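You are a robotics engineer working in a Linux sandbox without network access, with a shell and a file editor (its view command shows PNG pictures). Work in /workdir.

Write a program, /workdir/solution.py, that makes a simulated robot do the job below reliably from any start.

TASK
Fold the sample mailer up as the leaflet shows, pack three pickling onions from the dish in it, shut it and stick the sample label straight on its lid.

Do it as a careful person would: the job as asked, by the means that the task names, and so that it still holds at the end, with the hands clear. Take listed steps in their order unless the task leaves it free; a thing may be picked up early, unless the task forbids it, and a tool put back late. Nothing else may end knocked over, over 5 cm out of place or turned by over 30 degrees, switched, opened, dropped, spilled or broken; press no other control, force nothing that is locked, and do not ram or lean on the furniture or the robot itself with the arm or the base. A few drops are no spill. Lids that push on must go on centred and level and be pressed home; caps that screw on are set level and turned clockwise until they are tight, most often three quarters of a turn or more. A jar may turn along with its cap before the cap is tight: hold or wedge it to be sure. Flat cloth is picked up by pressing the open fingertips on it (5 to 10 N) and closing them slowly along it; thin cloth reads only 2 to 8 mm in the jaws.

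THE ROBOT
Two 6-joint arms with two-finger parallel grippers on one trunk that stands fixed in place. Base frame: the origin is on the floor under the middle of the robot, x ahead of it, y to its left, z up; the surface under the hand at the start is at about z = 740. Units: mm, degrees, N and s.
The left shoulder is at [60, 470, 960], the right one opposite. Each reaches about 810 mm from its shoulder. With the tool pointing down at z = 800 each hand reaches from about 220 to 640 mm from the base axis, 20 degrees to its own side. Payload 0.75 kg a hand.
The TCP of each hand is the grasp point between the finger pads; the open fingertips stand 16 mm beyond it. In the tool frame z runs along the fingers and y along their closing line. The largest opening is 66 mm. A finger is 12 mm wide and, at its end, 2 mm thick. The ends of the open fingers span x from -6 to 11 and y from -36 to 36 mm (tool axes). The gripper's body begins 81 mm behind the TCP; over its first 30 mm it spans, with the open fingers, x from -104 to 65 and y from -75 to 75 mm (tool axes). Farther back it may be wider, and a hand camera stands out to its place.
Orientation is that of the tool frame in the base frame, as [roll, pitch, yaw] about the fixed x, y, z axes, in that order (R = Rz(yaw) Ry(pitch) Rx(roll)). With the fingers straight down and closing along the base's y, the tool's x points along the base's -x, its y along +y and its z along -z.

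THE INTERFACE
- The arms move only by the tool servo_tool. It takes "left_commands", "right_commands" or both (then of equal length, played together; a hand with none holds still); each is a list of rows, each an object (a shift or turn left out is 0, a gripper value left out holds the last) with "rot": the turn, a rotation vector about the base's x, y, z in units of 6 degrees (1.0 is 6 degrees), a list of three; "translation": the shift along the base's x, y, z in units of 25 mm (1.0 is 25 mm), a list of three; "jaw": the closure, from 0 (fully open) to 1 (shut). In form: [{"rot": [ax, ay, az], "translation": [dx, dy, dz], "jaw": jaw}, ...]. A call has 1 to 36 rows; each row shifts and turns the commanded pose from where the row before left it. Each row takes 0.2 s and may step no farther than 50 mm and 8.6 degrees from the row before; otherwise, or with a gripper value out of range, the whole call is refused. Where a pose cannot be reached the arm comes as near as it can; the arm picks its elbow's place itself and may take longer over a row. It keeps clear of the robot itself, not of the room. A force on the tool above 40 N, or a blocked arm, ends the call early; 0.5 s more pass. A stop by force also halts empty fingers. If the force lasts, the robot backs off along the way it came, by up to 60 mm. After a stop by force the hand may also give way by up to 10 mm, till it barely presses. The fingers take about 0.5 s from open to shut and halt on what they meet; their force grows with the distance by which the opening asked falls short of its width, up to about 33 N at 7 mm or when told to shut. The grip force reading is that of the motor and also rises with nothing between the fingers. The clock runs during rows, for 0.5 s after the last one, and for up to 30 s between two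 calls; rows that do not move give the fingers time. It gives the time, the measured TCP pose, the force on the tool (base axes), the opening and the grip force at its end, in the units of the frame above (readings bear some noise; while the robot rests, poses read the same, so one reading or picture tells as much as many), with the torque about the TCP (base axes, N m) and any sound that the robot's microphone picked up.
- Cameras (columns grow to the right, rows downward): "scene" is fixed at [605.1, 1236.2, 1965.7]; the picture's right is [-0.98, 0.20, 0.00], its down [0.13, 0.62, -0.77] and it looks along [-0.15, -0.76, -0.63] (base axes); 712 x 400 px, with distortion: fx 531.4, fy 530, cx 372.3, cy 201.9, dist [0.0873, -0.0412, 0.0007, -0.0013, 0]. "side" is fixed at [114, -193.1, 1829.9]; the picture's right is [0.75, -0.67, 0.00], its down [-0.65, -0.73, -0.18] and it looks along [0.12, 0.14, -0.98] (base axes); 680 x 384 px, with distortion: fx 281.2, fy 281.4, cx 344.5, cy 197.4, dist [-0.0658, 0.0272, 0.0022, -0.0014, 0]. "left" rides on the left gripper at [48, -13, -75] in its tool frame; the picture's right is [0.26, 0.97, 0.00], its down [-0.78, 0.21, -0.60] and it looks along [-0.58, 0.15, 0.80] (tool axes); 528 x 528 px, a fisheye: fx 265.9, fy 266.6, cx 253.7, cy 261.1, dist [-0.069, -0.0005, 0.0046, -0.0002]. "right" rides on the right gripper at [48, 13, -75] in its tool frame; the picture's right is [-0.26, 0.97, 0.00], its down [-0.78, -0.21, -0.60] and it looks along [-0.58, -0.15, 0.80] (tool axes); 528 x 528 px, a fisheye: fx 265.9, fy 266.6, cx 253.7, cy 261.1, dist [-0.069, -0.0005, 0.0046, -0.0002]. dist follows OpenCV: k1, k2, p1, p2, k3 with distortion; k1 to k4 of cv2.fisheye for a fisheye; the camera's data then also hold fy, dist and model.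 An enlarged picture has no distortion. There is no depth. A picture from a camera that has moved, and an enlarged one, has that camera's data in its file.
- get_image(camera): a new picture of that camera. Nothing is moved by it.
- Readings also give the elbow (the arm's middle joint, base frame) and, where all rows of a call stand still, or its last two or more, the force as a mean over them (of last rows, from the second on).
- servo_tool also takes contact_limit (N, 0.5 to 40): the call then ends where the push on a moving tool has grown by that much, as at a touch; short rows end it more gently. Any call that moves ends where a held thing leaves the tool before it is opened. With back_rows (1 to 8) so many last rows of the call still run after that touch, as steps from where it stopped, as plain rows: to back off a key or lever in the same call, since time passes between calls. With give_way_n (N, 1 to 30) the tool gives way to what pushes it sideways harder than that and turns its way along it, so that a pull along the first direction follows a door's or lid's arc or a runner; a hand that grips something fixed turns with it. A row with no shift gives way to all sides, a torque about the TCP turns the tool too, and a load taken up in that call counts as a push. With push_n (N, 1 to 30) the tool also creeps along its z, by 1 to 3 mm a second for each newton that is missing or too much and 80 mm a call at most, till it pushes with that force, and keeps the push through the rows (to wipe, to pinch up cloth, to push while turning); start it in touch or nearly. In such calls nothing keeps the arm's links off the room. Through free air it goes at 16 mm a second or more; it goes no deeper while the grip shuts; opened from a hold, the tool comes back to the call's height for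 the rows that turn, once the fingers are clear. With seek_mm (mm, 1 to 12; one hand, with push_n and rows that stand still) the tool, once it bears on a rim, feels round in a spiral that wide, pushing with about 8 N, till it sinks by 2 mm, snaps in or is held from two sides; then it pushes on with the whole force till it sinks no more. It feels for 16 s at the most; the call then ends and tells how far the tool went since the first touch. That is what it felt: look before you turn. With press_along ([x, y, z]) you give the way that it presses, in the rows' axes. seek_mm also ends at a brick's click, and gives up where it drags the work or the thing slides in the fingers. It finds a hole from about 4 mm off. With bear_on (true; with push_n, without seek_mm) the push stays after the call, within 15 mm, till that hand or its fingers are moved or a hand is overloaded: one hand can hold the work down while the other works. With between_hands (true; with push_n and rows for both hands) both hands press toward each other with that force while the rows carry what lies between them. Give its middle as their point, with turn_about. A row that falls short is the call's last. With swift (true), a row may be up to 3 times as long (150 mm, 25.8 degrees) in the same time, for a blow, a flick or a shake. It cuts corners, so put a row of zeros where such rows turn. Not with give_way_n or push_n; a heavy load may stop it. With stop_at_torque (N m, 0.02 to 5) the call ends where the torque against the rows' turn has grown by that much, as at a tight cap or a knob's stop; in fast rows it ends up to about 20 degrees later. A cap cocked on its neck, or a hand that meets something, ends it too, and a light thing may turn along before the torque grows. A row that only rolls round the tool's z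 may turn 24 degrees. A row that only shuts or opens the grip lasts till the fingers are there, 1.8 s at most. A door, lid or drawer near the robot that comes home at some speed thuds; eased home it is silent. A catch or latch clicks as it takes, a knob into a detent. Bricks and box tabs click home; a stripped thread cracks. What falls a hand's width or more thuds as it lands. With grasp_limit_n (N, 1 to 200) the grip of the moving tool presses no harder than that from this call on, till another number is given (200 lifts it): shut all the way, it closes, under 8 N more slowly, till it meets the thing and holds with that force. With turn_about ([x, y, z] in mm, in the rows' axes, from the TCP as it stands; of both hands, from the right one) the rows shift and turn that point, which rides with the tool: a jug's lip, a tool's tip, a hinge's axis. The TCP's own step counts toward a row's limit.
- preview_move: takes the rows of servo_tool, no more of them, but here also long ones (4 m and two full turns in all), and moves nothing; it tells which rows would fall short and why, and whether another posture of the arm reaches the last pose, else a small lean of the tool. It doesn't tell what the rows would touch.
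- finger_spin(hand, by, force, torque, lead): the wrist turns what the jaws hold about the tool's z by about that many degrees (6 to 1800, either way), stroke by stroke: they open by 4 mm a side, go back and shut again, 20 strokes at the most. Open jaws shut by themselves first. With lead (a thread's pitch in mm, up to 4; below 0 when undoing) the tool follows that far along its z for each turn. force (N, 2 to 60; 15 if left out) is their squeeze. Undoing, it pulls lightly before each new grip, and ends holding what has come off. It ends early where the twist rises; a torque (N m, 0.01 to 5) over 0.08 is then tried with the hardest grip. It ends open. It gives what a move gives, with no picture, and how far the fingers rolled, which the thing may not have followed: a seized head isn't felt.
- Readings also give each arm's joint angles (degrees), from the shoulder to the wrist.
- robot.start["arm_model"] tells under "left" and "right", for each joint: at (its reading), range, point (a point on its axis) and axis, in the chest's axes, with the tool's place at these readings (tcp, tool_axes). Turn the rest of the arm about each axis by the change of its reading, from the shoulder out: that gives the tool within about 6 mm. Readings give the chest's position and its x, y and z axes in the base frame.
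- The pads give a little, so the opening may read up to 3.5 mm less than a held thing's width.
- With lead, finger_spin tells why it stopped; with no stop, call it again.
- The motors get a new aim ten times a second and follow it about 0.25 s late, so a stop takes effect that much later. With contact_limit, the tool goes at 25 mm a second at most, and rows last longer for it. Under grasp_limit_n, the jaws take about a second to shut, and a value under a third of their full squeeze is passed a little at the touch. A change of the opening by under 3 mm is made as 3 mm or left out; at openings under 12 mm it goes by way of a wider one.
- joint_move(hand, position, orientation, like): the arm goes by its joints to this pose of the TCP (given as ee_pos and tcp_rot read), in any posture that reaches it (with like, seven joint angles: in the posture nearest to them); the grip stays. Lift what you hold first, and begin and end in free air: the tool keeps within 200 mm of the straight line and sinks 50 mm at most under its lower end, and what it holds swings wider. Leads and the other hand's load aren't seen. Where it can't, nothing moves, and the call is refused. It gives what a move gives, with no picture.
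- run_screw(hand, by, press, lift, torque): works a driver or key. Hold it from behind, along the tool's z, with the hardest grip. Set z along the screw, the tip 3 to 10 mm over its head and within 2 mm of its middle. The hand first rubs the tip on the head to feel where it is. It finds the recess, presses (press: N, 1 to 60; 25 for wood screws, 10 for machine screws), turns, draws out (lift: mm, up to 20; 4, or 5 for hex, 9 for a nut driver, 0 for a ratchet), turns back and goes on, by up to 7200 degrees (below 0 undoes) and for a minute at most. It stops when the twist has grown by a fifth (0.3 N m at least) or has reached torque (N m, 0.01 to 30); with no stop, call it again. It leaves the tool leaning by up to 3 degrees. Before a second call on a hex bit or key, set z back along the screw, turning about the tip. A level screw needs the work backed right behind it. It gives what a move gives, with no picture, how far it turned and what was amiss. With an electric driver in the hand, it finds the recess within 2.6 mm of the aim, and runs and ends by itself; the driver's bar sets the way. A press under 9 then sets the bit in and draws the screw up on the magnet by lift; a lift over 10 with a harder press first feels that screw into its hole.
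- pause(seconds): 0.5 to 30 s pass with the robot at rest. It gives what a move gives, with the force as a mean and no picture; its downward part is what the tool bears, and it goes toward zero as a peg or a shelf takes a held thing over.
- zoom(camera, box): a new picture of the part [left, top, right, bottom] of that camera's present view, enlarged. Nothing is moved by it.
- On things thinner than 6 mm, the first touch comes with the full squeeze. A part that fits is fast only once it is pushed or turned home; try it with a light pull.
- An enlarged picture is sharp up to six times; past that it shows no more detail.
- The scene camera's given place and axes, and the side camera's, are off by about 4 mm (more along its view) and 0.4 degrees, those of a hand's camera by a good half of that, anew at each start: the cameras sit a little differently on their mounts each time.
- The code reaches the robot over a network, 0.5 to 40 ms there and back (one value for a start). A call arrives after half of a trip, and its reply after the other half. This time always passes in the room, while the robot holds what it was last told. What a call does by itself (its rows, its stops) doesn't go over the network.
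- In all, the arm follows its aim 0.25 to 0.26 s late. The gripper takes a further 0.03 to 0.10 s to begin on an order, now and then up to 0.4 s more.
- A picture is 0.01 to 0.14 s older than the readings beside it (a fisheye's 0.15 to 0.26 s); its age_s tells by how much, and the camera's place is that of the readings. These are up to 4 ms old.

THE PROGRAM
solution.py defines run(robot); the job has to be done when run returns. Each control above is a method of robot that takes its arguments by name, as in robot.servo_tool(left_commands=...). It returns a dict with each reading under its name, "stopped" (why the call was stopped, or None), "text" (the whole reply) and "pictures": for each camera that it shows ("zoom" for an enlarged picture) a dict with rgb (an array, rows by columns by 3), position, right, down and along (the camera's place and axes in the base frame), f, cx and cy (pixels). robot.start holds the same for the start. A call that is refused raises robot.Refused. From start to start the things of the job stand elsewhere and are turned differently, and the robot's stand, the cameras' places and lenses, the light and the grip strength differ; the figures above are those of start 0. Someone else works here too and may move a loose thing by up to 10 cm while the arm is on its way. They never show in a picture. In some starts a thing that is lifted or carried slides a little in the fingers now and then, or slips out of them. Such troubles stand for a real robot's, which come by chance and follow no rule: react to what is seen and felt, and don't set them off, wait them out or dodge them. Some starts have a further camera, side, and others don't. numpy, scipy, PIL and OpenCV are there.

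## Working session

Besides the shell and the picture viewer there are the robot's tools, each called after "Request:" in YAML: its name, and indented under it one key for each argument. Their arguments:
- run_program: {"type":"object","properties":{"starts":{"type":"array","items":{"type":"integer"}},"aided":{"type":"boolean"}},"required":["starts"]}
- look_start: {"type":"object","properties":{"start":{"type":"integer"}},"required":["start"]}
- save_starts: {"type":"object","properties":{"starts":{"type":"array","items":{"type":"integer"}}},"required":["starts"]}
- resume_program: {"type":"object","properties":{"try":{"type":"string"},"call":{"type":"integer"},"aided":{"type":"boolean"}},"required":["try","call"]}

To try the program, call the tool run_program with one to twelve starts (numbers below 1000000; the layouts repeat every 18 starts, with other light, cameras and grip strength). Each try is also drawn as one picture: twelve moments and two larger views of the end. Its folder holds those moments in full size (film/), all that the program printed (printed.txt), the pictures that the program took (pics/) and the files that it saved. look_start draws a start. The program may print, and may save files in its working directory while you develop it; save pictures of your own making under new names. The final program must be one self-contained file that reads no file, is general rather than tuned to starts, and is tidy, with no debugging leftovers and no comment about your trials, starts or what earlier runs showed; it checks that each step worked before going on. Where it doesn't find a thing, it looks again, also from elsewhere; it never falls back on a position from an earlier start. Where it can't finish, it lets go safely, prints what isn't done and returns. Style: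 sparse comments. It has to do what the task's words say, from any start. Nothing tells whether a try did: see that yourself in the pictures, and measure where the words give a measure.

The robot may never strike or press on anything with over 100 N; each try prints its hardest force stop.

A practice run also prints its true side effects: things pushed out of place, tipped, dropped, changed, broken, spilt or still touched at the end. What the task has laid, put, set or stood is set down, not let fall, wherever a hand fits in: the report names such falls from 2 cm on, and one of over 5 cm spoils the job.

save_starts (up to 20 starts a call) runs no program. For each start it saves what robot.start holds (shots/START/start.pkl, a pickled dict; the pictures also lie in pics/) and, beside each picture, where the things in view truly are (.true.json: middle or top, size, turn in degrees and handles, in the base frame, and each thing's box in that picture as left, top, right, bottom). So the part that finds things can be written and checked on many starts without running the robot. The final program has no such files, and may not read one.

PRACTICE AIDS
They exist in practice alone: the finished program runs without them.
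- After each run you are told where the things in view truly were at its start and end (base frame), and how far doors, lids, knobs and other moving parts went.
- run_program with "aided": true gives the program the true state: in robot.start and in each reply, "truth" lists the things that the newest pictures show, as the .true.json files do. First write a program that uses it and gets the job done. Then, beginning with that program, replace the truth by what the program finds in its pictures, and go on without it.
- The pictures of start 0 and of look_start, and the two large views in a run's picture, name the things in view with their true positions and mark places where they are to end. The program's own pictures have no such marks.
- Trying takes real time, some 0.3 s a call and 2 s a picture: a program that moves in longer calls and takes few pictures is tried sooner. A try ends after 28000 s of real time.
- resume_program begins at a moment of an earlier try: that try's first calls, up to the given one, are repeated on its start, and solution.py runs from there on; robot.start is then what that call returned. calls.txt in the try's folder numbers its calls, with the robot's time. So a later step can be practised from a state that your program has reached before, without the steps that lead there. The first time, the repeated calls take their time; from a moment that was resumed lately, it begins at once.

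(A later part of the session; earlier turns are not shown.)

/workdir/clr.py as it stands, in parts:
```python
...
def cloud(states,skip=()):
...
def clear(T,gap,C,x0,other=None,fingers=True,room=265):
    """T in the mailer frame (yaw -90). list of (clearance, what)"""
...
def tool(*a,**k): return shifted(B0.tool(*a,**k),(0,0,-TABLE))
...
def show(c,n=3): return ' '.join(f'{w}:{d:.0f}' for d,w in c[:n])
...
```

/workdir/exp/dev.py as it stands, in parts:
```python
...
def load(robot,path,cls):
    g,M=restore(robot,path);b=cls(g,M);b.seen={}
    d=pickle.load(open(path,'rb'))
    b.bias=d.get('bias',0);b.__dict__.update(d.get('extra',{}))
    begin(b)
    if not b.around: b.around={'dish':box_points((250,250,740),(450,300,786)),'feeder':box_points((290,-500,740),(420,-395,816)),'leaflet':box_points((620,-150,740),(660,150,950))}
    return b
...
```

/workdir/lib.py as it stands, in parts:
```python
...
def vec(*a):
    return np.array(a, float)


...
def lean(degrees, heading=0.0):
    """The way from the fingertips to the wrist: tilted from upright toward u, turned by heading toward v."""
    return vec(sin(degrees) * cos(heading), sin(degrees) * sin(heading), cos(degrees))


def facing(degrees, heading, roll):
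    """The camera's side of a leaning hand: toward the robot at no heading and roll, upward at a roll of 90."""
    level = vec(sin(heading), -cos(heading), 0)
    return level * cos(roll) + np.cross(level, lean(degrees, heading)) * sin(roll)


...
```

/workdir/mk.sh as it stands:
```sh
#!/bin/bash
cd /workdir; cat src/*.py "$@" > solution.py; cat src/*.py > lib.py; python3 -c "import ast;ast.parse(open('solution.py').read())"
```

```bash
cd /workdir && sed -n '165,206p' runs/119_start63/log.txt | grep -v "^    " | cut -c1-200; echo; sed -n '/== 10 side_wallR/,/== 11/p' runs/119_start18/log.txt | cut -c1-200; grep "^==" runs/119_start18/log.txt | tr '\n' ' '
```

```text
bring sideL [380.  -60.5 -90. ] [8.  9.5 4. ]
look37 confirm [380 -38 -89] err [ 4.3 -0.3  0.7] sup 253 frontearR=96/90
   touch right [ 6.   0.7  0.4  0.  -0.2] xy [-0.2  0.6] [-9.5 -9.1 17.1]
   touch left [ 8.1  1.9  0.4 -1.  -1.3] xy [1.6 0.2] [-5.5  4.6  9. ]
   touch press 9 [(array([-3. , -0.8, 14.8]), np.float64(-0.0)), (array([-0.1, -1. , 13.6]), np.float64(0.2))]
look38 bring [382 -59 -90] err [ 4.5  1.1 -0.1] sup 463 wingL=0/-32
bring sideL [380.  -60.5 -90. ] [8.  9.5 4. ]
look39 confirm [383 -60 -90] err [ 4.8  0.1 -0.1] sup 352 frontearR=95/90
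   touch right [6.1 1.3 1.1 0.9] xy [ 0.4 -0. ] [-6.4 -4.9 10.7]
   touch press 10 [(array([-2.4,  0.7, 14.1]), np.float64(-0.0))]
   touch press 14 [(array([-1.6, -0.2, 18. ]), np.float64(-0.0))]
   touch press 18 [(array([-1.6, -1.8, 25.5]), np.float64(-0.0))]
   touch left [5.4 1.4 0.4 0.4] xy [0.  1.3] [-2.7  1.7 12.2]
   touch press 4 [(array([-3.1,  1.1,  9.9]), np.float64(0.1))]
look40 loosen [384 -59 -90] err [4.  0.4 0.7] sup 248 frontearR=95/89 topL=5/20~5 innerL=21/6~6
swept o73 t36 i12 at [380, -59, -91] 
look41 loosen [384 -58 -90] err [4.2 1.1 0.7] sup 200 front=73/75~1 back=81/81~0 frontearR=95/89 outerL=35/nan~1 topL=5/22 innerL=20/7~3 wingL=0/-32
nudged 88 f86 b81 at [380, -59, -91] hands 40
nudged 88 f86 b89 at [380, -59, -91] l:cam-innerL -1 r:cam-lid 8
look42 right_up [384 -58 -90] err [3.9 0.5 0.8] sup 137 front=87/86~3 back=88/88~0 frontearR=95/89 topL=5/22 innerL=20/7 wingL=0/-24
out o33 t22 i7 f86 b88 at [380, -59, -91] r:cam-lid 10
up o90 t32 i7 f86 b88 at [380, -59, -91] r:cam-lid 10
break o90 t98 i17 f86 b88 at [380, -59, -91] r:cam-lid 10
wide o89 t98 i47 f86 b88 at [380, -59, -91] r:cam-lid 10 hands 30
pinch 22 o89 t85 i82 f86 b88 at [380, -59, -91] r:cam-lid 10 hands 30
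pinch 10 g17 o90 t69 i110 f86 b88 at [380, -59, -91] r:cam-lid 10 hands 26
drag 9 [ 1.  -0.4 17.7] [-2.3  0.  -3.2] o90 t76 i105 f86 b87 at [380, -59, -91] r:cam-lid 11 hands 26
HEARD click, click
drag 9 [-4.   8.4 20.8] [-2.4  0.6 -3.2] o90 t80 i100 f87 b87 at [380, -59, -91] r:cam-lid 11 hands 27
eased 26 o90 t81 i99 f88 b88 at [380, -59, -91] r:cam-lid 10 hands 31
off o90 t81 i99 f88 b88 at [380, -59, -91] r:cam-lid 10
up o90 t81 i98 f88 b88 at [380, -59, -91] r:cam-lid 9
ridge [-2.  -0.7 19.6] o90 t91 i88 f88 b88 at [380, -59, -91] r:cam-lid 9
look43 attempt [384 -57 -91] err [4.3 2.5 0.5] sup 339 front=87/nan~1 back=88/nan~0 frontearR=95/89 outerL=89/90~2 topL=-0/92~8 innerL=92/nan~8 wingL=0/-24
== 9 side_wallR
saved s9 t 795.2
look44 confirm [384 -58 -90] err [3.7 1.5 0.5] sup 312 topL=-0/92 backearL=83/90 frontearL=83/90 wingL=0/-24
look45 side_wall [384  24 -90] err [3.5 0.8 0.1] sup 297 topL=-0/92 backearL=83/90 frontearL=83/90 wingL=0/-24

== 10 side_wallR
saved s10 t 949.7
look52 confirm [372 -29 -90] err [-5.4  1.6 -0.3] sup 327 topL=88/94 innerL=92/86
look53 side_wall [384  44 -90] err [-5.7  2.   0.3] sup 309 topL=88/94 innerL=92/87
   touch right [6.5 2.1 1.  1. ] xy [-1.4  0.6] [-2.2 -1.4 12.9]
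   touch press 4 [(array([-2.4, -2.5,  7.2]), np.float64(0.1))]
    edge err [ 4.3 -0.5 -0.5] w 66.0 g 0.7 [390, 42, 742, -90, 0] outerL=90 innerL=87 topL=94 wingL=3
    seat err [2.8 1.5 0.5] w 58.5 g 2.9 [390, 43, 742, -89, 0] outerL=90 innerL=87 topL=94 wingL=3
    top 53 True err [ 7.   2.5 -2.4] w 53.2 g 2.5 [391, 43, 741, -89, 0] outerL=90 innerL=87 topL=94 innerR=13 topR=13 outerR=2 wingL=3
    top err [ 2.1 -0.5 -4.6] w 13.9 g 1.2 [391, 43, 741, -89, 0] outerL=90 innerL=87 topL=94 innerR=18 topR=58 outerR=9 wingR=18
look54 loosen [386  44 -89] err [-5.4  0.9 -0.2] sup 181 topR=5/25~5 innerR=28/5~6 topL=88/94 innerL=92/86
swept o71 t29 i5 at [397, 46, -87] l:lump-tuck 11
look55 loosen [390  46 -88] err [-5.2 -0.2 -0.2] sup 133 front=89/88~2 back=86/88~1 outerR=34/nan~2 innerR=24/6~4 wingR=18/34 topL=88/94 innerL=92/86
out o31 t26 i6 f88 b88 at [394, 46, -88] 
up o90 t0 i-8 f88 b88 at [395, 46, -88] 
break o90 t17 i-11 f88 b88 at [402, 51, -84] 
STOP stopped in row 7 (right hand): the force on the tool passed its limit 
STOP stopped in row 10 (right hand): the force on the tool passed its limit
wide o90 t27 i-8 f88 b88 at [421, 64, -78] l:lump-lid 9 r:cam-innerR 8
STOP stopped in row 4 (right hand): the force on the tool passed its limit 
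pinch 38 o90 t33 i-10 f88 b88 at [424, 67, -77] l:lump-lid 11 r:cam-innerR 2
pinch 0 g21 o2 t159 i2 f88 b88 at [417, 76, -83] r:lump-lid 11
drag 0 [ 2.8 -0.5  9.9] [  6.2  -0.3 -11.7] o-0 t155 i23 f88 b88 at [417, 75, -84] r:lump-wingR 3
drag 0 [ 1.6  1.1 17.4] [ 6.6 -0.3 -9.2] o-0 t154 i26 f88 b88 at [417, 75, -84] r:lump-wingR 2
drag 0 [-3.1 -4.9 22.9] [ 6.6 -0.2 -5.3] o-0 t154 i26 f88 b88 at [417, 75, -84] r:lump-wingR 2
drag 0 [-6.5 -9.8 26.9] [ 6.6 -0.1 -2.3] o-0 t154 i26 f88 b88 at [417, 75, -84] r:lump-wingR 3
eased 26 o0 t154 i25 f88 b88 at [417, 75, -84] r:lump-wingR 5
off o0 t154 i25 f90 b88 at [419, 75, -83] 
up o-0 t153 i19 f90 b88 at [419, 74, -83] 
ridge [ 0.4 -0.3  6.7] o-0 t153 i19 f90 b88 at [419, 74, -83] 
look56 attempt [369 -37 -89] err [-9.  -1.1  0.6] sup 250 front=91/nan~2 back=81/nan~1 outerR=6/0~3 topR=88/154~6 innerR=56/19~8 wingR=18/72
== 11 side_wallR
== 1 raise_back == 2 raise_back == 3 raise_back == 4 raise_front == 5 raise_front == 6 square_back == 7 earsL == 8 earsR == 9 side_wallL == 10 side_wallR == 11 side_wallR == 12 side_wallR 
```

```bash
cd /workdir && cat > wl.py <<'E'
import pickle,sys,glob,os
d=sys.argv[1]
for n in range(1,len(glob.glob(d+'/looks/*.pkl'))+1):
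    k=pickle.load(open(f'{d}/looks/{n}.pkl','rb'))
    print(n,*[f"{k['M']['angles'][a]:.0f}/{k['t'].get(a,'-')}" for a in sys.argv[2:]],end=' | ')
print()
E
for s in 18 41; do python3 wl.py runs/119_start$s wingR; done; sed -n '/== 7 side_wallR/,/== 8/p' runs/119_start41/log.txt | cut -c1-200 | head -24
```

```text
1 0/- | 2 0/0.0 | 3 0/- | 4 0/0.1 | 5 7/5.7 | 6 6/5.7 | 7 6/9.8 | 8 5/- | 9 5/- | 10 7/9.7 | 11 7/- | 12 10/- | 13 30/31.4 | 14 30/31.4 | 15 30/24.2 | 16 30/- | 17 30/- | 18 29/24.2 | 19 28/- | 20 27/- | 21 39/41.6 | 22 38/41.5 | 23 37/32.5 | 24 36/32.5 | 25 35/31.4 | 26 35/- | 27 33/- | 28 33/31.4 | 29 34/31.4 | 30 31/31.5 | 31 30/- | 32 30/- | 33 30/- | 34 30/31.5 | 35 30/- | 36 30/- | 37 11/9.5 | 38 11/9.5 | 39 11/- | 40 11/- | 41 11/9.6 | 42 10/- | 43 9/- | 44 10/18.6 | 45 10/18.5 | 46 10/18.5 | 47 11/- | 48 11/- | 49 11/- | 50 11/- | 51 13/18.3 | 52 14/- | 53 17/- | 54 18/18.3 | 55 18/34.4 | 56 18/72.1 | 57 18/- | 58 18/- | 59 18/- | 60 18/72.1 | 61 18/72.3 | 62 18/- | 63 18/- | 64 18/- | 65 18/72.3 | 66 18/72.2 | 
1 0/0.0 | 2 0/0.0 | 3 0/- | 4 0/0.1 | 5 12/11.4 | 6 12/11.4 | 7 13/13.7 | 8 13/13.7 | 9 11/10.7 | 10 11/- | 11 11/- | 12 11/10.7 | 13 11/10.7 | 14 10/10.6 | 15 11/- | 16 11/- | 17 11/- | 18 11/- | 19 -2/-2.0 | 20 -2/- | 21 -2/-2.0 | 22 -2/-2.0 | 23 -2/- | 24 -2/- | 25 -2/-1.9 | 26 -2/- | 27 -2/-1.9 | 28 -2/- | 29 -2/- | 30 -2/-1.9 | 31 -2/-1.9 | 32 -2/- | 33 -2/-1.8 | 34 -2/-1.8 | 35 -3/- | 36 -3/- | 37 -2/- | 38 -2/- | 39 -3/-1.7 | 40 -2/- | 41 -2/- | 42 -2/-1.7 | 43 -2/-1.6 | 44 -1/-1.6 | 45 -1/- | 46 -1/- | 47 -0/-1.5 | 48 -0/- | 49 -0/- | 50 -0/-1.4 | 
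== 7 side_wallR
saved s7 t 698.1
look40 confirm [381 -60 -91] err [ 0.3  3.5 -0.1] sup 398 topL=-0/94 innerL=92/86 backearL=82/90
look41 side_wall [386  27 -90] err [ 0.8  3.  -0.3] sup 419 topL=-0/94 innerL=92/87 backearL=82/90
   touch right [9.  1.5 0.8 0.8] xy [1.2 1.9] [-2.2 -2.4 12.8]
   touch press 4 [(array([ 0.6,  0.1, 11. ]), np.float64(0.1))]
    edge err [ 3.1  1.5 -0.2] w 66.1 g 0.2 [385, 24, 742, -90, 0] outerL=90 innerL=87 topL=94
    seat err [ 3.   2.1 -0.6] w 58.5 g 3.5 [385, 25, 742, -90, 0] outerL=90 innerL=87 topL=94
    top 52 True err [ 7.6  2.8 -4.1] w 52.8 g 3.1 [385, 25, 741, -90, 0] outerL=90 innerL=87 topL=94 innerR=12 topR=13 outerR=2
    top err [ 4.1 -1.9 -6.2] w 17.5 g 1.1 [385, 25, 741, -90, 0] outerL=90 innerL=87 topL=94 innerR=54 topR=20 outerR=11
look42 loosen [386  29 -90] err [1.  3.9 0.1] sup 349 topR=0/5~5 innerR=35/23~6 topL=-0/94 innerL=92/86 backearL=82/90
swept o77 t12 i34 at [386, 25, -89] 
look43 loosen [387  28 -90] err [ 0.5  3.5 -0.5] sup 384 front=89/88~1 back=88/88~0 outerR=34/nan~1 innerR=30/24~2 topL=-0/94 innerL=92/86 backearL=82/90
out o34 t7 i24 f88 b88 at [386, 25, -89] 
up o90 t10 i24 f88 b88 at [387, 26, -89] 
break o91 t30 i24 f88 b88 at [388, 27, -88] 
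STOP stopped in row 8 (right hand): the force on the tool passed its limit 
STOP stopped in row 10 (right hand): the force on the tool passed its limit
wide o90 t16 i24 f88 b88 at [403, 37, -82] l:lump-tuck 10
STOP stopped in row 4 (right hand): the force on the tool passed its limit 
pinch 38 o90 t14 i23 f88 b88 at [409, 43, -81] l:lump-lid 11 r:cam-innerR 12
pinch 0 g18 o90 t26 i26 f88 b88 at [406, 44, -83] l:lump-lid 10 r:rail-innerR -0
drag 0 [ 1.  -2.7  7.3] [ 15.7  -1.4 -18.3] o90 t24 i42 f88 b88 at [405, 44, -84] l:lump-lid 10 r:rail-innerR -6
drag 0 [-3.2 -8.4 15.3] [ 15.5  -1.4 -14.7] o90 t24 i42 f88 b88 at [405, 44, -84] l:lump-lid 10 r:rail-innerR -6
```

```bash
cd /workdir && for d in runs/11[79]_*; do echo -n "${d#runs/} "; grep "^== .*side_wall\|^    top err\|^swept o\|^out \|^up o\|^break\|^wide" $d/log.txt | sed -E 's/ at \[.*//; s/    top err.* (innerR?L?=[-0-9]+ top[LR]=[-0-9]+ outer[LR]=[-0-9]+).*/(\1)/; s/inner[LR]=/i/; s/top[LR]=/t/; s/outer[LR]=/o/;s/== [0-9]+ side_wall/\n   /' | tr '\n' '|' | sed 's/|   /\n   /g' | sed -E 's/\|wide.*//; s/ f([0-9]+) b([0-9]+)\|(up|break)/|\3/g' | cut -c1-170 | head -4; echo; done
```

```text
117_start19 
   L|(i16 t52 o13)|swept o-0 t41 i10|out o33 t24 i5|up o90 t25 i5|break o90 t99 i11 f88 b88
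   R|(i16 t54 o12)|swept o1 t38 i9|out o33 t24 i5|up o90 t27 i5|break o90 t100 i13 f88 b88

117_start31 
   L|(i54 t20 o10)|swept o72 t13 i38|out o32 t7 i24|up o66 t7 i20|break o91 t33 i20 f89 b78
   L|up o84 t45 i77 f90 b88
   L|up o84 t45 i78 f89 b88

117_start40 
   L|(i26 t43 o10)|swept o72 t31 i17|out o32 t18 i10|up o90 t22 i10|break o90 t98 i18 f91 b89
   L|
   L|

117_start63 
117_start7 
   L
    top err [-0.6  0.9  0.6] w 32.6 g 0.6 [379, -51, 741, -91, 0] i72 t10|swept o-0 t11 i58|out o28 t5 i34|up o90 t5 i32|break o87 t63 i64 f91 b78
   L|up o87 t24 i94 f91 b87

117_start88 
119_start18 
   L
    top err [-1.3 -2.  -1. ] w 43.8 g 1.3 [379, -29, 741, -90, 0] i66 t11|swept o66 t13 i50|out o29 t6 i30|up o90 t7 i31|break o87 t77 i51 f89 b87
   R|(i18 t58 o9)|swept o71 t29 i5|out o31 t26 i6|up o90 t0 i-8|break o90 t17 i-11 f88 b88

119_start20 
   L|(i63 t16 o8)|swept o72 t9 i44|out o32 t4 i29|up o90 t7 i31|break o87 t84 i44 f85 b88
   R|(i47 t23 o10)|swept o1 t14 i28|out o35 t8 i20|up o90 t12 i20|break o91 t32 i20 f88 b88
   R

119_start29 
   L|(i59 t16 o9)|swept o73 t10 i42|out o32 t4 i27|up o90 t8 i29|break o88 t87 i42 f86 b87
   R|(i16 t56 o10)|swept o0 t40 i9|out o32 t25 i5|up o90 t28 i5|break o90 t100 i9 f88 b88
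   R

119_start31 
   L|(i46 t22 o10)|swept o75 t15 i31|out o34 t8 i20|up o90 t13 i20|break o86 t90 i27 f87 b88
   R|(i15 t56 o11)|swept o71 t41 i8|out o32 t26 i4|up o88 t30 i4|break o90 t100 i11 f88 b88
   R

119_start41 
   L|(i51 t17 o9)|swept o79 t10 i33|out o35 t5 i23|up o90 t13 i27|break o87 t88 i34 f88 b88
   R|(i54 t20 o11)|swept o77 t12 i34|out o34 t7 i24|up o90 t10 i24|break o91 t30 i24 f88 b88
   R

119_start53 
   L|(i60 t20 o6)|swept o72 t13 i40|out o32 t8 i27|up o90 t11 i29|break o89 t82 i42 f87 b89
   L
   R|(i57 t21 o6)|swept o75 t14 i37|out o34 t8 i26|up o90 t12 i26|break o91 t29 i26 f88 b88

119_start63 
   L|(i20 t50 o12)|swept o73 t36 i12|out o33 t22 i7|up o90 t32 i7|break o90 t98 i17 f86 b88
   R|(i19 t53 o13)|swept o72 t40 i11|out o32 t24 i7|up o90 t27 i7|break o90 t100 i15 f88 b88

119_start88 
   L|(i21 t44 o12)|swept o76 t31 i13|out o35 t18 i8|up o90 t23 i8|break o90 t99 i13 f88 b88
   R|(i16 t52 o12)|swept o0 t37 i9|out o33 t23 i5|up o90 t26 i5|break o90 t100 i13 f88 b88
```

```bash
cd /workdir && sed -n '/== 1 raise/,/== 9 side/p' runs/119_start18/log.txt | grep -v "^   touch\|^saved\|^bring" | cut -c1-180
```

```text
== 1 raise_back
look2 confirm [284  25 -59] err [-4.4  0.3  0.1] sup 503
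look3 bring [300 -33 -93] err [-5.1  1.7 -0.2] sup 746
look4 confirm [301 -35 -93] err [-3.9 -0.1 -0.2] sup 614
    edge err [ 4.9 -0.4 -0.1] w 66.0 g 0.4 [305, -35, 742, -93, 0] 
    seat err [2.6 0.3 2.3] w 57.0 g 3.3 [306, -35, 742, -93, 0] wingR=3
    top 45 False err [-10.1  -5.9   3.4] w 20.5 g 0.4 [306, -36, 742, -93, 0] wingR=6
look5 lift_back [302 -35 -93] err [-3.8  0.7  0.3] sup 521 wingR=7/6~1
look6 confirm [300 -32 -92] err [-4.4  0.7  0.5] sup 537
look7 lift_back [304 -28 -93] err [ 0.3  2.6 -1.3] sup 258 back=35/36~0
look8 confirm [322  82 -72] err [ 0.3  4.8 -1.1] sup 164 outerL=0/6 tilt=0/15
TROUBLE the mailer has been moved raise_back>pin_strip>hold>confirm
look9 attempt [316  80 -71] err [-13.    3.3  -0.7] sup 200 back=0/nan~1 backearR=-2/nan~4 backearL=0/0~7 tilt=0/34
== 2 raise_back
look10 confirm [316  78 -70] err [-11.7   1.4  -0.4] sup 168 tilt=0/34
look11 bring [301 -42 -88] err [-12.4   1.6  -0.3] sup 483 tilt=0/29
look12 confirm [301 -44 -88] err [-11.8  -0.3  -0.2] sup 409 back=0/29 tilt=0/29
    edge err [ 4.4  1.6 -0.4] w 66.0 g 0.0 [313, -44, 770, -88, 30] wingR=10 wingL=3
    seat err [2.1 0.2 1.1] w 56.4 g 2.3 [313, -44, 770, -88, 30] wingR=12 wingL=3
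    top 34 False err [-3.  -0.6  2.4] w 10.6 g 0.5 [313, -44, 770, -88, 30] wingR=67 wingL=3
look13 lift_back [302 -44 -88] err [-11.    0.   -0.2] sup 326 back=0/29 wingR=30/31~2 tilt=0/30
look14 confirm [299 -42 -88] err [-6.9  0.7  0. ] sup 131 back=0/30 tilt=0/16
look15 lift_back [300 -39 -89] err [-3.5  2.2 -0.9] sup 222 back=36/39~0 wingR=30/24 tilt=0/6
look16 confirm [321  89 -72] err [ 6.5 18.4 -5.4] sup 66 tilt=0/31
TROUBLE the mailer has been moved raise_back>pin_strip>hold>confirm
look17 attempt [300  71 -66] err [-13.2  -0.2  -0.6] sup 234 back=4/nan~1 backearR=-2/nan~4 backearL=3/0~3 tilt=0/34
== 3 raise_back
look18 confirm [300  70 -65] err [-13.1  -0.8  -0.4] sup 197 wingR=29/24 tilt=0/34
look19 bring [298 -43 -92] err [-14.1   1.3  -0.3] sup 457 tilt=0/33
look20 confirm [298 -44 -92] err [-13.5   0.1  -0.3] sup 360 back=-0/33 tilt=0/33
    edge err [ 4.6  0.5 -0.1] w 66.0 g 0.0 [312, -45, 773, -92, 33] wingR=24 wingL=3
    seat err [-10.5  -3.1   5.2] w 17.1 g 1.2 [312, -45, 773, -92, 33] wingR=58 wingL=3
    top 2 False err [-10.9 -11.4  -7.5] w 2.8 g 6.4 [311, -42, 775, -93, 33] wingR=78 wingL=3
STOP stopped in row 2 (left hand): the force on the tool passed its limit a
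look21 lift_back [296 -39 -93] err [-13.7   0.6  -0.2] sup 291 back=-0/33 wingR=39/42~2 tilt=0/34
look22 confirm [294 -38 -93] err [-7.2  0.6  0.2] sup 141 back=-0/29 tilt=0/17
look23 lift_back [293 -35 -93] err [-3.9  1.2  0.4] sup 459 back=39/39~0
look24 confirm [293 -36 -93] err [-4.3  0.5  0.4] sup 454
over w13 backearR-0 l-0 b39 at [297, -38, -93] 
look25 attempt [291 -35 -93] err [-5.5  1.1  0.1] sup 421 back=59/nan~0 backearR=-0/-0~6 backearL=0/nan~2
== 4 raise_front
look26 confirm [291 -35 -93] err [-5.2  1.4  0.2] sup 354
look27 bring [389 -25 -91] err [-5.   1.8  0.5] sup 628
look28 confirm [389 -26 -91] err [-4.6  1.   0.4] sup 496
look29 rock [390 -26 -91] err [-6.6  0.7  0.3] sup 476 back=37/53~0 tilt=15/16~1
under f0 b53 at [397, -27, -91] r:table 11
released f0 b53 at [396, -27, -91] r:table 10
pressed f9 b52 frontearR18 at [397, -28, -91] r:table 10
look30 lift_front [393 -27 -91] err [-4.4  0.6 -0.3] sup 353 front=14/9~2 back=47/52~0 frontearR=14/18~8
bear 165 151.9 32.0
over f152 b52 frontearR-39 at [398, -26, -92] 
look31 attempt [390 -23 -92] err [-5.5  1.1  0.2] sup 571 front=84/nan~1 back=51/nan~0 frontearR=-19/-18~2 frontearL=-22/-20~1
== 5 raise_front
look32 confirm [391 -23 -92] err [-4.6  0.9  0.2] sup 486
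look33 bring [376 -27 -90] err [-4.8  2.  -0.4] sup 581
look34 confirm [376 -28 -90] err [-4.8  1.4 -0.3] sup 436
bear 177 157.8 28.5
over f155 b52 frontearR-52 at [382, -31, -90] hands 32
look35 attempt [375 -26 -90] err [-4.9  2.  -0.2] sup 561 front=89/nan~1 back=51/nan~0 frontearR=-26/-25~2 frontearL=-29/-28~2
== 6 square_back
look36 confirm [375 -27 -90] err [-5.3  1.4 -0.2] sup 465
bear 171 153.4 33.0
over w-3 backearR-43 l-0 b52 at [381, -28, -90] 
look37 attempt [374 -25 -90] err [-5.2  0.7 -0.1] sup 501 back=88/nan~0 backearR=-23/nan~3 wingR=11/10~2 backearL=-21/nan~1
== 7 earsL
look38 confirm [374 -26 -90] err [-4.6  0.1 -0.1] sup 428
frontearL frontearL164 f77 b87 at [380, -26, -90] l:lump-wingL 10 r:cam-lid 11
look39 ear [375 -24 -90] err [-5.2  1.8 -0.1] sup 349 front=75/77~1 frontearL=85/90~5
backearL backearL157 f77 b80 at [380, -26, -90] l:cam-frontearL 7
look40 ear [375 -25 -90] err [-5.3  1.2 -0.2] sup 360 back=79/79~0 backearL=85/85~2
look41 attempt [373 -27 -90] err [-5.1  1.6 -0.3] sup 553 front=76/nan~1 back=79/nan~0 backearL=86/nan~2 frontearL=87/nan~3
== 8 earsR
look42 confirm [372 -27 -90] err [-5.7  1.7 -0.2] sup 398
frontearR frontearR164 f76 b79 at [379, -31, -90] 
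look43 ear [375 -30 -90] err [-4.4  0.5 -0.1] sup 299 front=75/76~1 frontearR=90/89~5
backearR backearR152 f76 b61 at [379, -31, -90] r:cam-frontearR 6
look44 ear [374 -31 -90] err [-4.7  0.5 -0.1] sup 337 back=63/64~0 backearR=86/82~2 wingR=10/19
look45 attempt [373 -28 -90] err [-5.4  1.  -0.1] sup 650 front=74/nan~1 back=64/nan~0 backearR=85/nan~2 frontearR=93/nan~4 wingR=10/18
== 9 side_wallL
```

```bash
cd /workdir && cat > lk.py <<'E'
import pickle,sys,cv2,numpy as np
d=sys.argv[1];ims=[]
for n in sys.argv[3:]:
    k=pickle.load(open(f'{d}/looks/{n}.pkl','rb'))
    for s in k['shots']:
        if s['src'] in sys.argv[2].split(','):
            im=cv2.imdecode(s['rgb'],1)[...,::-1];im=cv2.resize(im,(int(im.shape[1]*400/im.shape[0]),400));im=np.ascontiguousarray(im);cv2.putText(im,f"{n} {s['src']}",(5,18),0,.6,(0,255,255),1);ims.append(im)
rows=[];row=[];W=1500
for im in ims:
    if sum(i.shape[1] for i in row)+im.shape[1]>W: rows.append(row);row=[]
    row.append(im)
rows.append(row)
out=np.zeros((400*len(rows),max(sum(i.shape[1] for i in r) for r in rows),3),np.uint8)
for j,r in enumerate(rows):
    h=np.hstack(r);out[400*j:400*j+400,:h.shape[1]]=h
cv2.imwrite('v/a.png',out)
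E
python3 lk.py runs/119_start18 scene,left 7 8 15; grep -h "lift_back.*back=" runs/11[79]_*/log.txt | sed -E 's/.*sup [0-9]+//' | tr '\n' ';'
```

```text
 back=38/37~0; back=38/38~0; back=39/38~0; back=38/37~0; back=38/38~0; back=35/36~0; back=0/29 wingR=30/31~2 tilt=0/30; back=36/39~0 wingR=30/24 tilt=0/6; back=-0/33 wingR=39/42~2 tilt=0/34; back=39/39~0; back=38/38~0; back=39/38~0; back=38/37~0; back=38/37~0; back=39/38~0; back=38/38~0; back=38/37~0;
```

View /workdir/v/a.png

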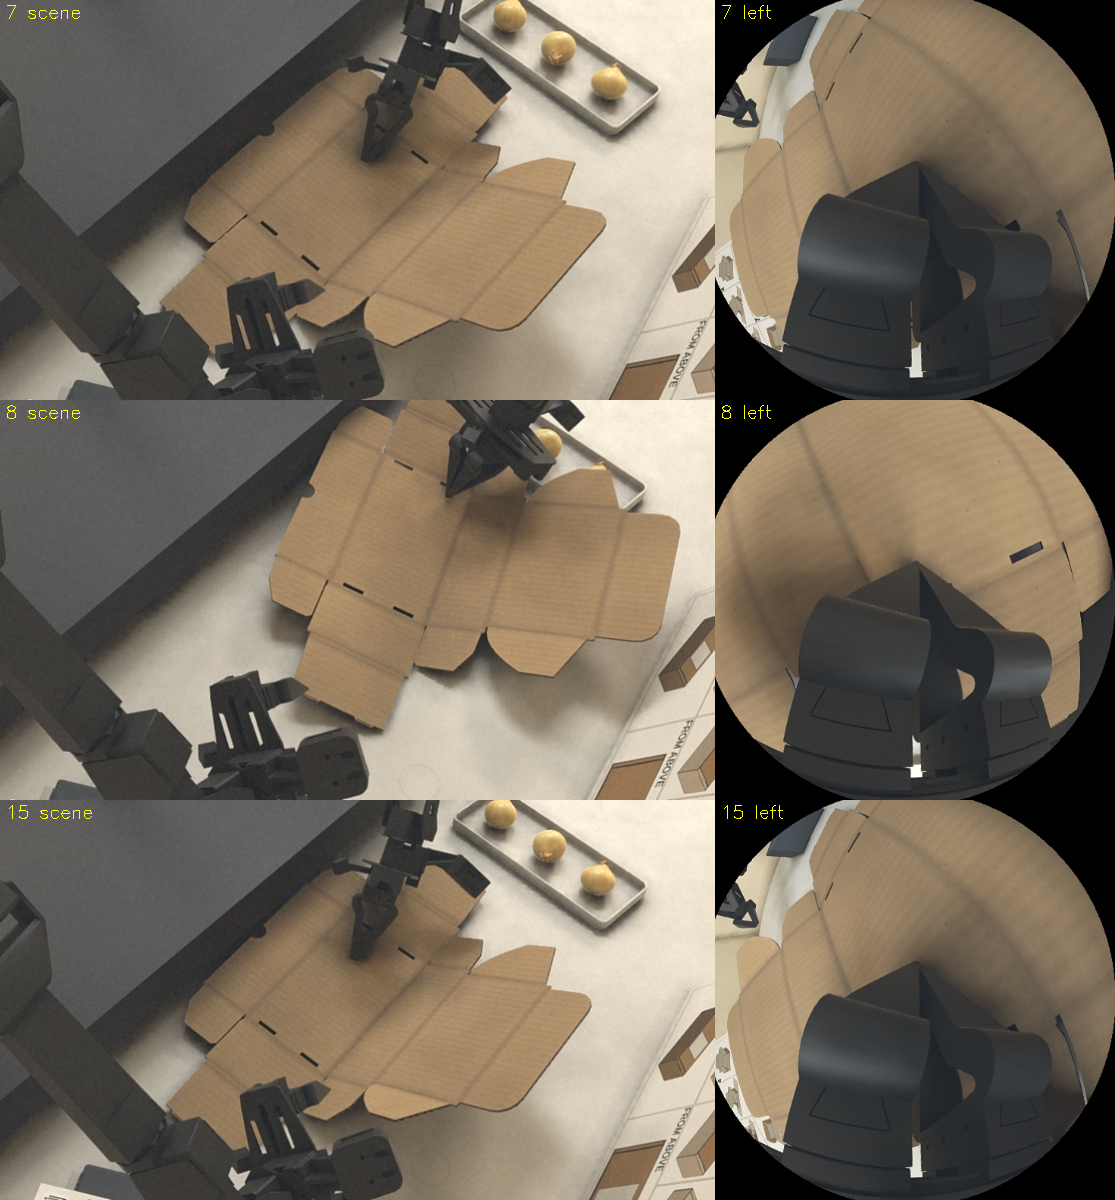

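```bash
cd /workdir && cat clr.py | head -60; grep -h "^over w" runs/11[79]_*/log.txt | cut -c1-60 | head -8; grep -n "holder\|hold(" exp/e8.py exp/e2[6-9].py exp/e3[0-5].py 2>/dev/null | cut -c1-170 | head
```

```text
from lib import *
np.set_printoptions(precision=1,suppress=True,linewidth=200)
BODY={'rail':((-25,-77,-112),(25,77,-82)),'cam':((40,-25,-100),(65,25,-75)),'lump':((-104,-27,-150),(-30,27,-105)),'wrist':((-35,-35,-235),(35,35,-112))}
def boxes(gap):
    B=dict(BODY)
    for k,z in enumerate(range(6,-80,-11)):
        d=16-z+5;hx=min(29,7+d*.27)
        for s in (1,-1):
            a,b=gap/2+d*.06,gap/2+2+d*.38
            B[f'f{k}{"+-"[s<0]}']=((2-hx,min(s*a,s*b),z-11),(2+hx,max(s*a,s*b),z))
    return list(B),np.array([b[0] for b in B.values()],float),np.array([b[1] for b in B.values()],float)
def _pts(lo,hi,step=14):
    g=np.stack(np.meshgrid(*[np.linspace(a,b,max(2,int((b-a)/step)+1)) for a,b in zip(lo,hi)],indexing='ij'),-1).reshape(-1,3)
    return g[np.any((g==lo)|(g==hi),1)]
_c={}
def body(gap):
    gap=round(gap)
    if gap not in _c:
        n,lo,hi=boxes(gap);_c[gap]=(n,lo,hi,np.vstack([_pts(a,b) for a,b in zip(lo,hi)]),np.vstack([_pts(a,b) for a,b in zip(lo[:4],hi[:4])]))
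    return _c[gap]
G=np.mgrid[-240:240:12,-125:295:12,0:1].reshape(3,-1).T.astype(float)
PP={n:np.vstack([G[in_outline(n,G)],EDGE_AT[EDGE_PANEL==k][::2]]) for k,n in enumerate(PANELS)}
def cloud(states,skip=()):
    P=[];N=[]
    for a in states:
        a={k+s if k+s in PANELS else k:v for k,v in a.items() for s in 'LR'}
        for n,F in panel_frames(a).items():
            if n in skip: continue
            p=apply(F,PP[n]);p=p[p[:,2]>4]
            P.append(p);N+= [n]*len(p)
    return np.vstack(P),N
def dist(T,gap,P,first=0,last=99):
    n,lo,hi,_,_=body(gap)
    if not len(P): return 999,'',0
    q=apply(inv(T),P)[:,None];d=np.maximum(lo[first:last]-q,q-hi[first:last]);d=np.linalg.norm(np.maximum(d,0),axis=2)+np.minimum(d.max(2),0)
    i,j=np.unravel_index(d.argmin(),d.shape);return d[i,j],n[first+j],i
def clear(T,gap,C,x0,other=None,fingers=True,room=265):
    """T in the mailer frame (yaw -90). list of (clearance, what)"""
    A=apply(T,body(gap)[3]);Bd=apply(T,body(gap)[4]);out=[]
    d,p,i=dist(T,gap,C[0],0,99 if fingers else 4)
    if len(C[0]): out.append((d-1.5,p+'-'+C[1][i]))
    out.append((np.maximum(A[:,1]+x0-175,np.maximum(A[:,2]-110,65-A[:,2])).min(),'platform'))
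    out.append((Bd[:,2].min()-3,'table'))
    out.append((np.maximum(room-A[:,0],A[:,2]-78).min(),'feeder'))
    out.append((np.maximum(A[:,0]+275,A[:,2]-48).min(),'onions'))
    if other: out.append((dist(other[0],other[1],A)[0]-10,'hands'))
    return sorted(out)
class _R: left=right=None
B0=Bench(_R(),Mailer(0,0,0))
def tool(*a,**k): return shifted(B0.tool(*a,**k),(0,0,-TABLE))
def cam(tilt,heading,roll):
    """camera side: roll 0 = toward the robot when heading is 0, 90 = up/inward"""
    b=lean(tilt,heading);h=vec(sin(heading),-cos(heading),0);return h*cos(roll)+np.cross(h,b)*sin(roll)
def show(c,n=3): return ' '.join(f'{w}:{d:.0f}' for d,w in c[:n])
def search(f,x,lo,hi,n=500,seed=0):
    r=np.random.default_rng(seed);x=np.array(x,float);lo=np.array(lo,float);hi=np.array(hi,float);best=f(x)
    for k in range(n):
        y=np.clip(x+r.normal(size=len(x))*(hi-lo)*(0.3 if k<n/3 else 0.05)*(r.random(len(x))<.6),lo,hi);v=f(y)
        if v>best: best,x=v,y
    return x,best
over w10 backearR0 l2 b37 at [294, -21, -86] 
over w-5 backearR-44 l-0 b50 at [380, -12, -90] 
over w8 backearR0 l2 b38 at [295, -48, -89] 
over w-5 backearR-37 l-1 b51 at [378, -46, -91] 
over w-6 backearR-57 l-1 b51 at [377, -46, -90] 
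over w5 backearR0 l2 b38 at [300, -41, -90] 
over w-3 backearR-45 l-1 b52 at [385, -51, -90] 
over w6 backearR0 l2 b37 at [292, -21, -86] 
exp/e8.py:6:    b.hold(-1,(30,180),lean(35),force=14)
exp/e8.py:9:    b.hold(-1,(51,-12),lean(46,-15),facing(46,-15,12));rep(b,'hold')
exp/e8.py:20:    b.hold(-1,(165,20),lean(30));rep(b,'hold','back')
exp/e26.py:4:    b.lift_front();b.hold(-1,(165,10),lean(20),height=100);b.look()
```

```bash
cd /workdir && ./mk.sh exp/dev.py && cat > t2.py <<'E'
from clr import *
for back,lid in ((80,10),(90,12),(100,12),(110,12)):
    C=cloud([dict(back=b,lid=lid) for b in (back-15,back)])
    print(back,lid)
    for name,at,l,cam_ in (('now',(51,-12),lean(46,-15),facing(46,-15,12)),('b',(51,-25),lean(46,-20),facing(46,-20,12)),('c',(51,-25),lean(46,-20),facing(46,-20,40)),('d',(51,-25),lean(46,-25),facing(46,-25,90)),('e',(40,-35),lean(40,-25),facing(40,-25,30))):
        T=tool(-1,vec(*at,4),l,cam_)
        print('  ',name,show(clear(T,0,C,295),4))
E
python3 t2.py
```

```text
80 10
   now table:11 platform:20 lump-wingL:21 onions:51
   b platform:1 table:11 lump-wingL:36 onions:47
   c platform:1 table:14 onions:32 rail-wingL:40
   d platform:-17 table:9 onions:38 rail-wingL:45
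   e platform:-9 table:25 onions:52 rail-wingL:55
90 12
   now table:11 lump-wingL:14 platform:20 onions:51
   b platform:1 table:11 lump-wingL:27 onions:47
   c platform:1 table:14 rail-wingL:21 onions:32
   d platform:-17 table:9 rail-wingL:28 onions:38
   e platform:-9 table:25 rail-lid:33 onions:52
100 12
   now rail-wingL:-1 table:11 platform:20 onions:51
   b platform:1 table:11 rail-wingL:12 onions:47
   c platform:1 rail-wingL:2 table:14 onions:32
   d platform:-17 table:9 rail-wingL:12 onions:38
   e platform:-9 rail-wingL:12 table:25 onions:52
110 12
   now rail-wingL:-13 table:11 platform:20 onions:51
   b rail-wingL:-9 platform:1 table:11 onions:47
   c rail-wingL:-12 platform:1 table:14 onions:32
   d platform:-17 rail-wingL:-2 table:9 onions:38
   e platform:-9 rail-wingL:-9 table:25 onions:52
```

```bash
cd /workdir && python3 wl.py runs/119_start63 wingL | cut -c200-800; sed -n '/== 6 ear/,/look37/p' runs/119_start63/log.txt | grep -v "^   touch\|^saved" | cut -c1-170; grep -h "lump-wing\|cam-wing\|rail-wing" runs/11[79]*/log.txt | grep "ear" | sed -E 's/ .*\]//' | sort | uniq -c
```

```text
 22 0/- | 23 0/0.0 | 24 0/-32.2 | 25 0/-32.2 | 26 0/- | 27 0/-32.1 | 28 0/- | 29 0/-32.1 | 30 0/-32.0 | 31 0/- | 32 0/-32.0 | 33 0/-32.0 | 34 0/- | 35 0/- | 36 0/-32.0 | 37 0/- | 38 0/-32.0 | 39 0/- | 40 0/- | 41 0/-31.9 | 42 0/-24.0 | 43 0/-24.1 | 44 0/-24.1 | 45 0/-24.1 | 46 0/- | 47 0/-24.1 | 48 0/-24.2 | 49 0/-24.2 | 50 0/-24.2 | 51 0/-24.2 | 52 0/-24.2 | 53 0/- | 54 0/-24.2 | 55 0/-24.2 | 56 14/-12.7 | 57 13/-12.7 | 58 25/28.4 | 59 25/28.4 | 60 25/28.3 | 61 25/28.3 | 62 27/24.5 | 
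== 6 earsL
bring earsL [380. -60. -90.] [ 8. 10.  4.]
look26 confirm [368 -58 -80] err [ 4.7 -0.8  0.1] sup 287
look27 bring [376 -62 -89] err [4.4 1.3 0.3] sup 482 wingL=0/-32
bring earsL [380. -60. -90.] [ 8. 10.  4.]
look28 confirm [377 -63 -89] err [5.1 0.1 0.4] sup 347
backearL backearL162 f79 b82 at [373, -61, -89] l:cam-frontearL 6
look29 ear [378 -62 -89] err [ 5.1 -1.   0.2] sup 240 back=81/81~0 backearL=86/88~4 wingL=0/-32
look30 attempt [376 -63 -89] err [ 4.5  0.4 -0. ] sup 460 front=77/nan~1 back=81/nan~0 backearL=84/nan~3 frontearL=83/nan~4 wingL=0/-32
== 7 earsR
bring earsR [380.  -41.3 -90. ] [8.  8.3 4. ]
look31 confirm [375 -64 -89] err [ 3.8 -0.8  0.1] sup 261 frontearL=83/88
look32 bring [381 -39 -89] err [3.8 0.8 0.7] sup 481 frontearL=83/88 wingL=0/-32
bring earsR [380.  -41.3 -90. ] [8.  8.3 4. ]
look33 confirm [381 -40 -89] err [ 3.8 -0.2  0.7] sup 367 frontearL=83/88 wingL=0/-32
frontearR frontearR165 f75 b81 at [378, -41, -90] 
look34 ear [382 -42 -89] err [ 3.8 -1.4  0.7] sup 333 front=93/75~8 frontearR=98/90~8 frontearL=83/88
backearR backearR158 f75 b82 at [378, -41, -90] r:cam-frontearR 5
look35 ear [382 -42 -89] err [ 4.  -0.7  0.8] sup 297 front=93/75 back=82/82~0 backearR=84/86~8 frontearL=83/88
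look36 attempt [380 -38 -89] err [4.2 0.2 0.8] sup 473 front=76/nan~1 back=82/nan~0 backearR=86/nan~4 frontearR=96/nan~6 frontearL=83/88 wingL=0/-32
== 8 side_wallL
bring sideL [380.  -60.5 -90. ] [8.  9.5 4. ]
look37 confirm [380 -38 -89] err [ 4.3 -0.3  0.7] sup 253 frontearR=96/90
      1 backearL l:rail-wingL 8 r:cam-lid -5
      1 frontearL l:lump-wingL 10 r:cam-lid 11
      1 frontearL l:lump-wingL 11
      1 frontearL l:lump-wingL 12
      1 frontearL l:lump-wingL 7 r:cam-lid 3
      1 frontearL l:lump-wingL 9 r:cam-lid 10
      1 frontearL l:lump-wingL 9 r:cam-lid 12
      1 frontearL l:lump-wingL 9 r:cam-lid 6
```

```bash
cd /workdir && sed -n '/== 5 ear/,/== 6/p' runs/119_start63/log.txt | grep -v "^saved" | cut -c1-190; python3 lk.py runs/119_start63 scene,left 23 24
```

```text
== 5 earsL
bring earsL [380. -60. -90.] [ 8. 10.  4.]
look20 confirm [383 -39 -89] err [3.6 0.1 0. ] sup 310
   touch right [ 5.7  1.  -0.5 -0.6 -1. ] xy [-0.1  0.5] [-5.7 -5.7 12.3]
   touch left [ 8.7  0.8  0.4 -1.1 -1.3] xy [ 0.3 -1.7] [-4.7  6.1 11.3]
   touch press 9 [(array([ 2.3,  3.7, 11.2]), np.float64(-0.0)), (array([ 1.9, -2.3,  8.7]), np.float64(0.2))]
look21 bring [382 -58 -90] err [ 4.4  0.9 -0.1] sup 458
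bring earsL [380. -60. -90.] [ 8. 10.  4.]
look22 confirm [383 -59 -90] err [ 5. -0. -0.] sup 389
   touch right [6.  2.3 1.2 1. ] xy [-0.   0.5] [-2.6 -2.5  8.7]
   touch press 10 [(array([ 3.6,  2.6, 13.7]), np.float64(0.2))]
   touch press 14 [(array([ 3.7,  4.2, 17.6]), np.float64(0.3))]
   touch press 18 [(array([ 0.7,  2.9, 22.2]), np.float64(0.2))]
frontearL frontearL163 f77 b86 at [379, -58, -90] 
look23 ear [383 -59 -90] err [ 4.3 -0.7 -0.1] sup 282 front=77/77~1 frontearL=85/89~5
backearL backearL29 f78 b97 at [379, -59, -91] l:rail-wingL 8 r:cam-lid -5
look24 ear [367 -56 -80] err [ 5.3 -1.7 -0.1] sup 235 back=87/87~0 backearL=35/7~8 wingL=0/-32
look25 attempt [368 -57 -80] err [ 5.1  0.1 -0.1] sup 402 front=78/nan~1 back=86/nan~0 backearL=4/nan~2 frontearL=84/nan~4 wingL=0/-32
== 6 earsL
```

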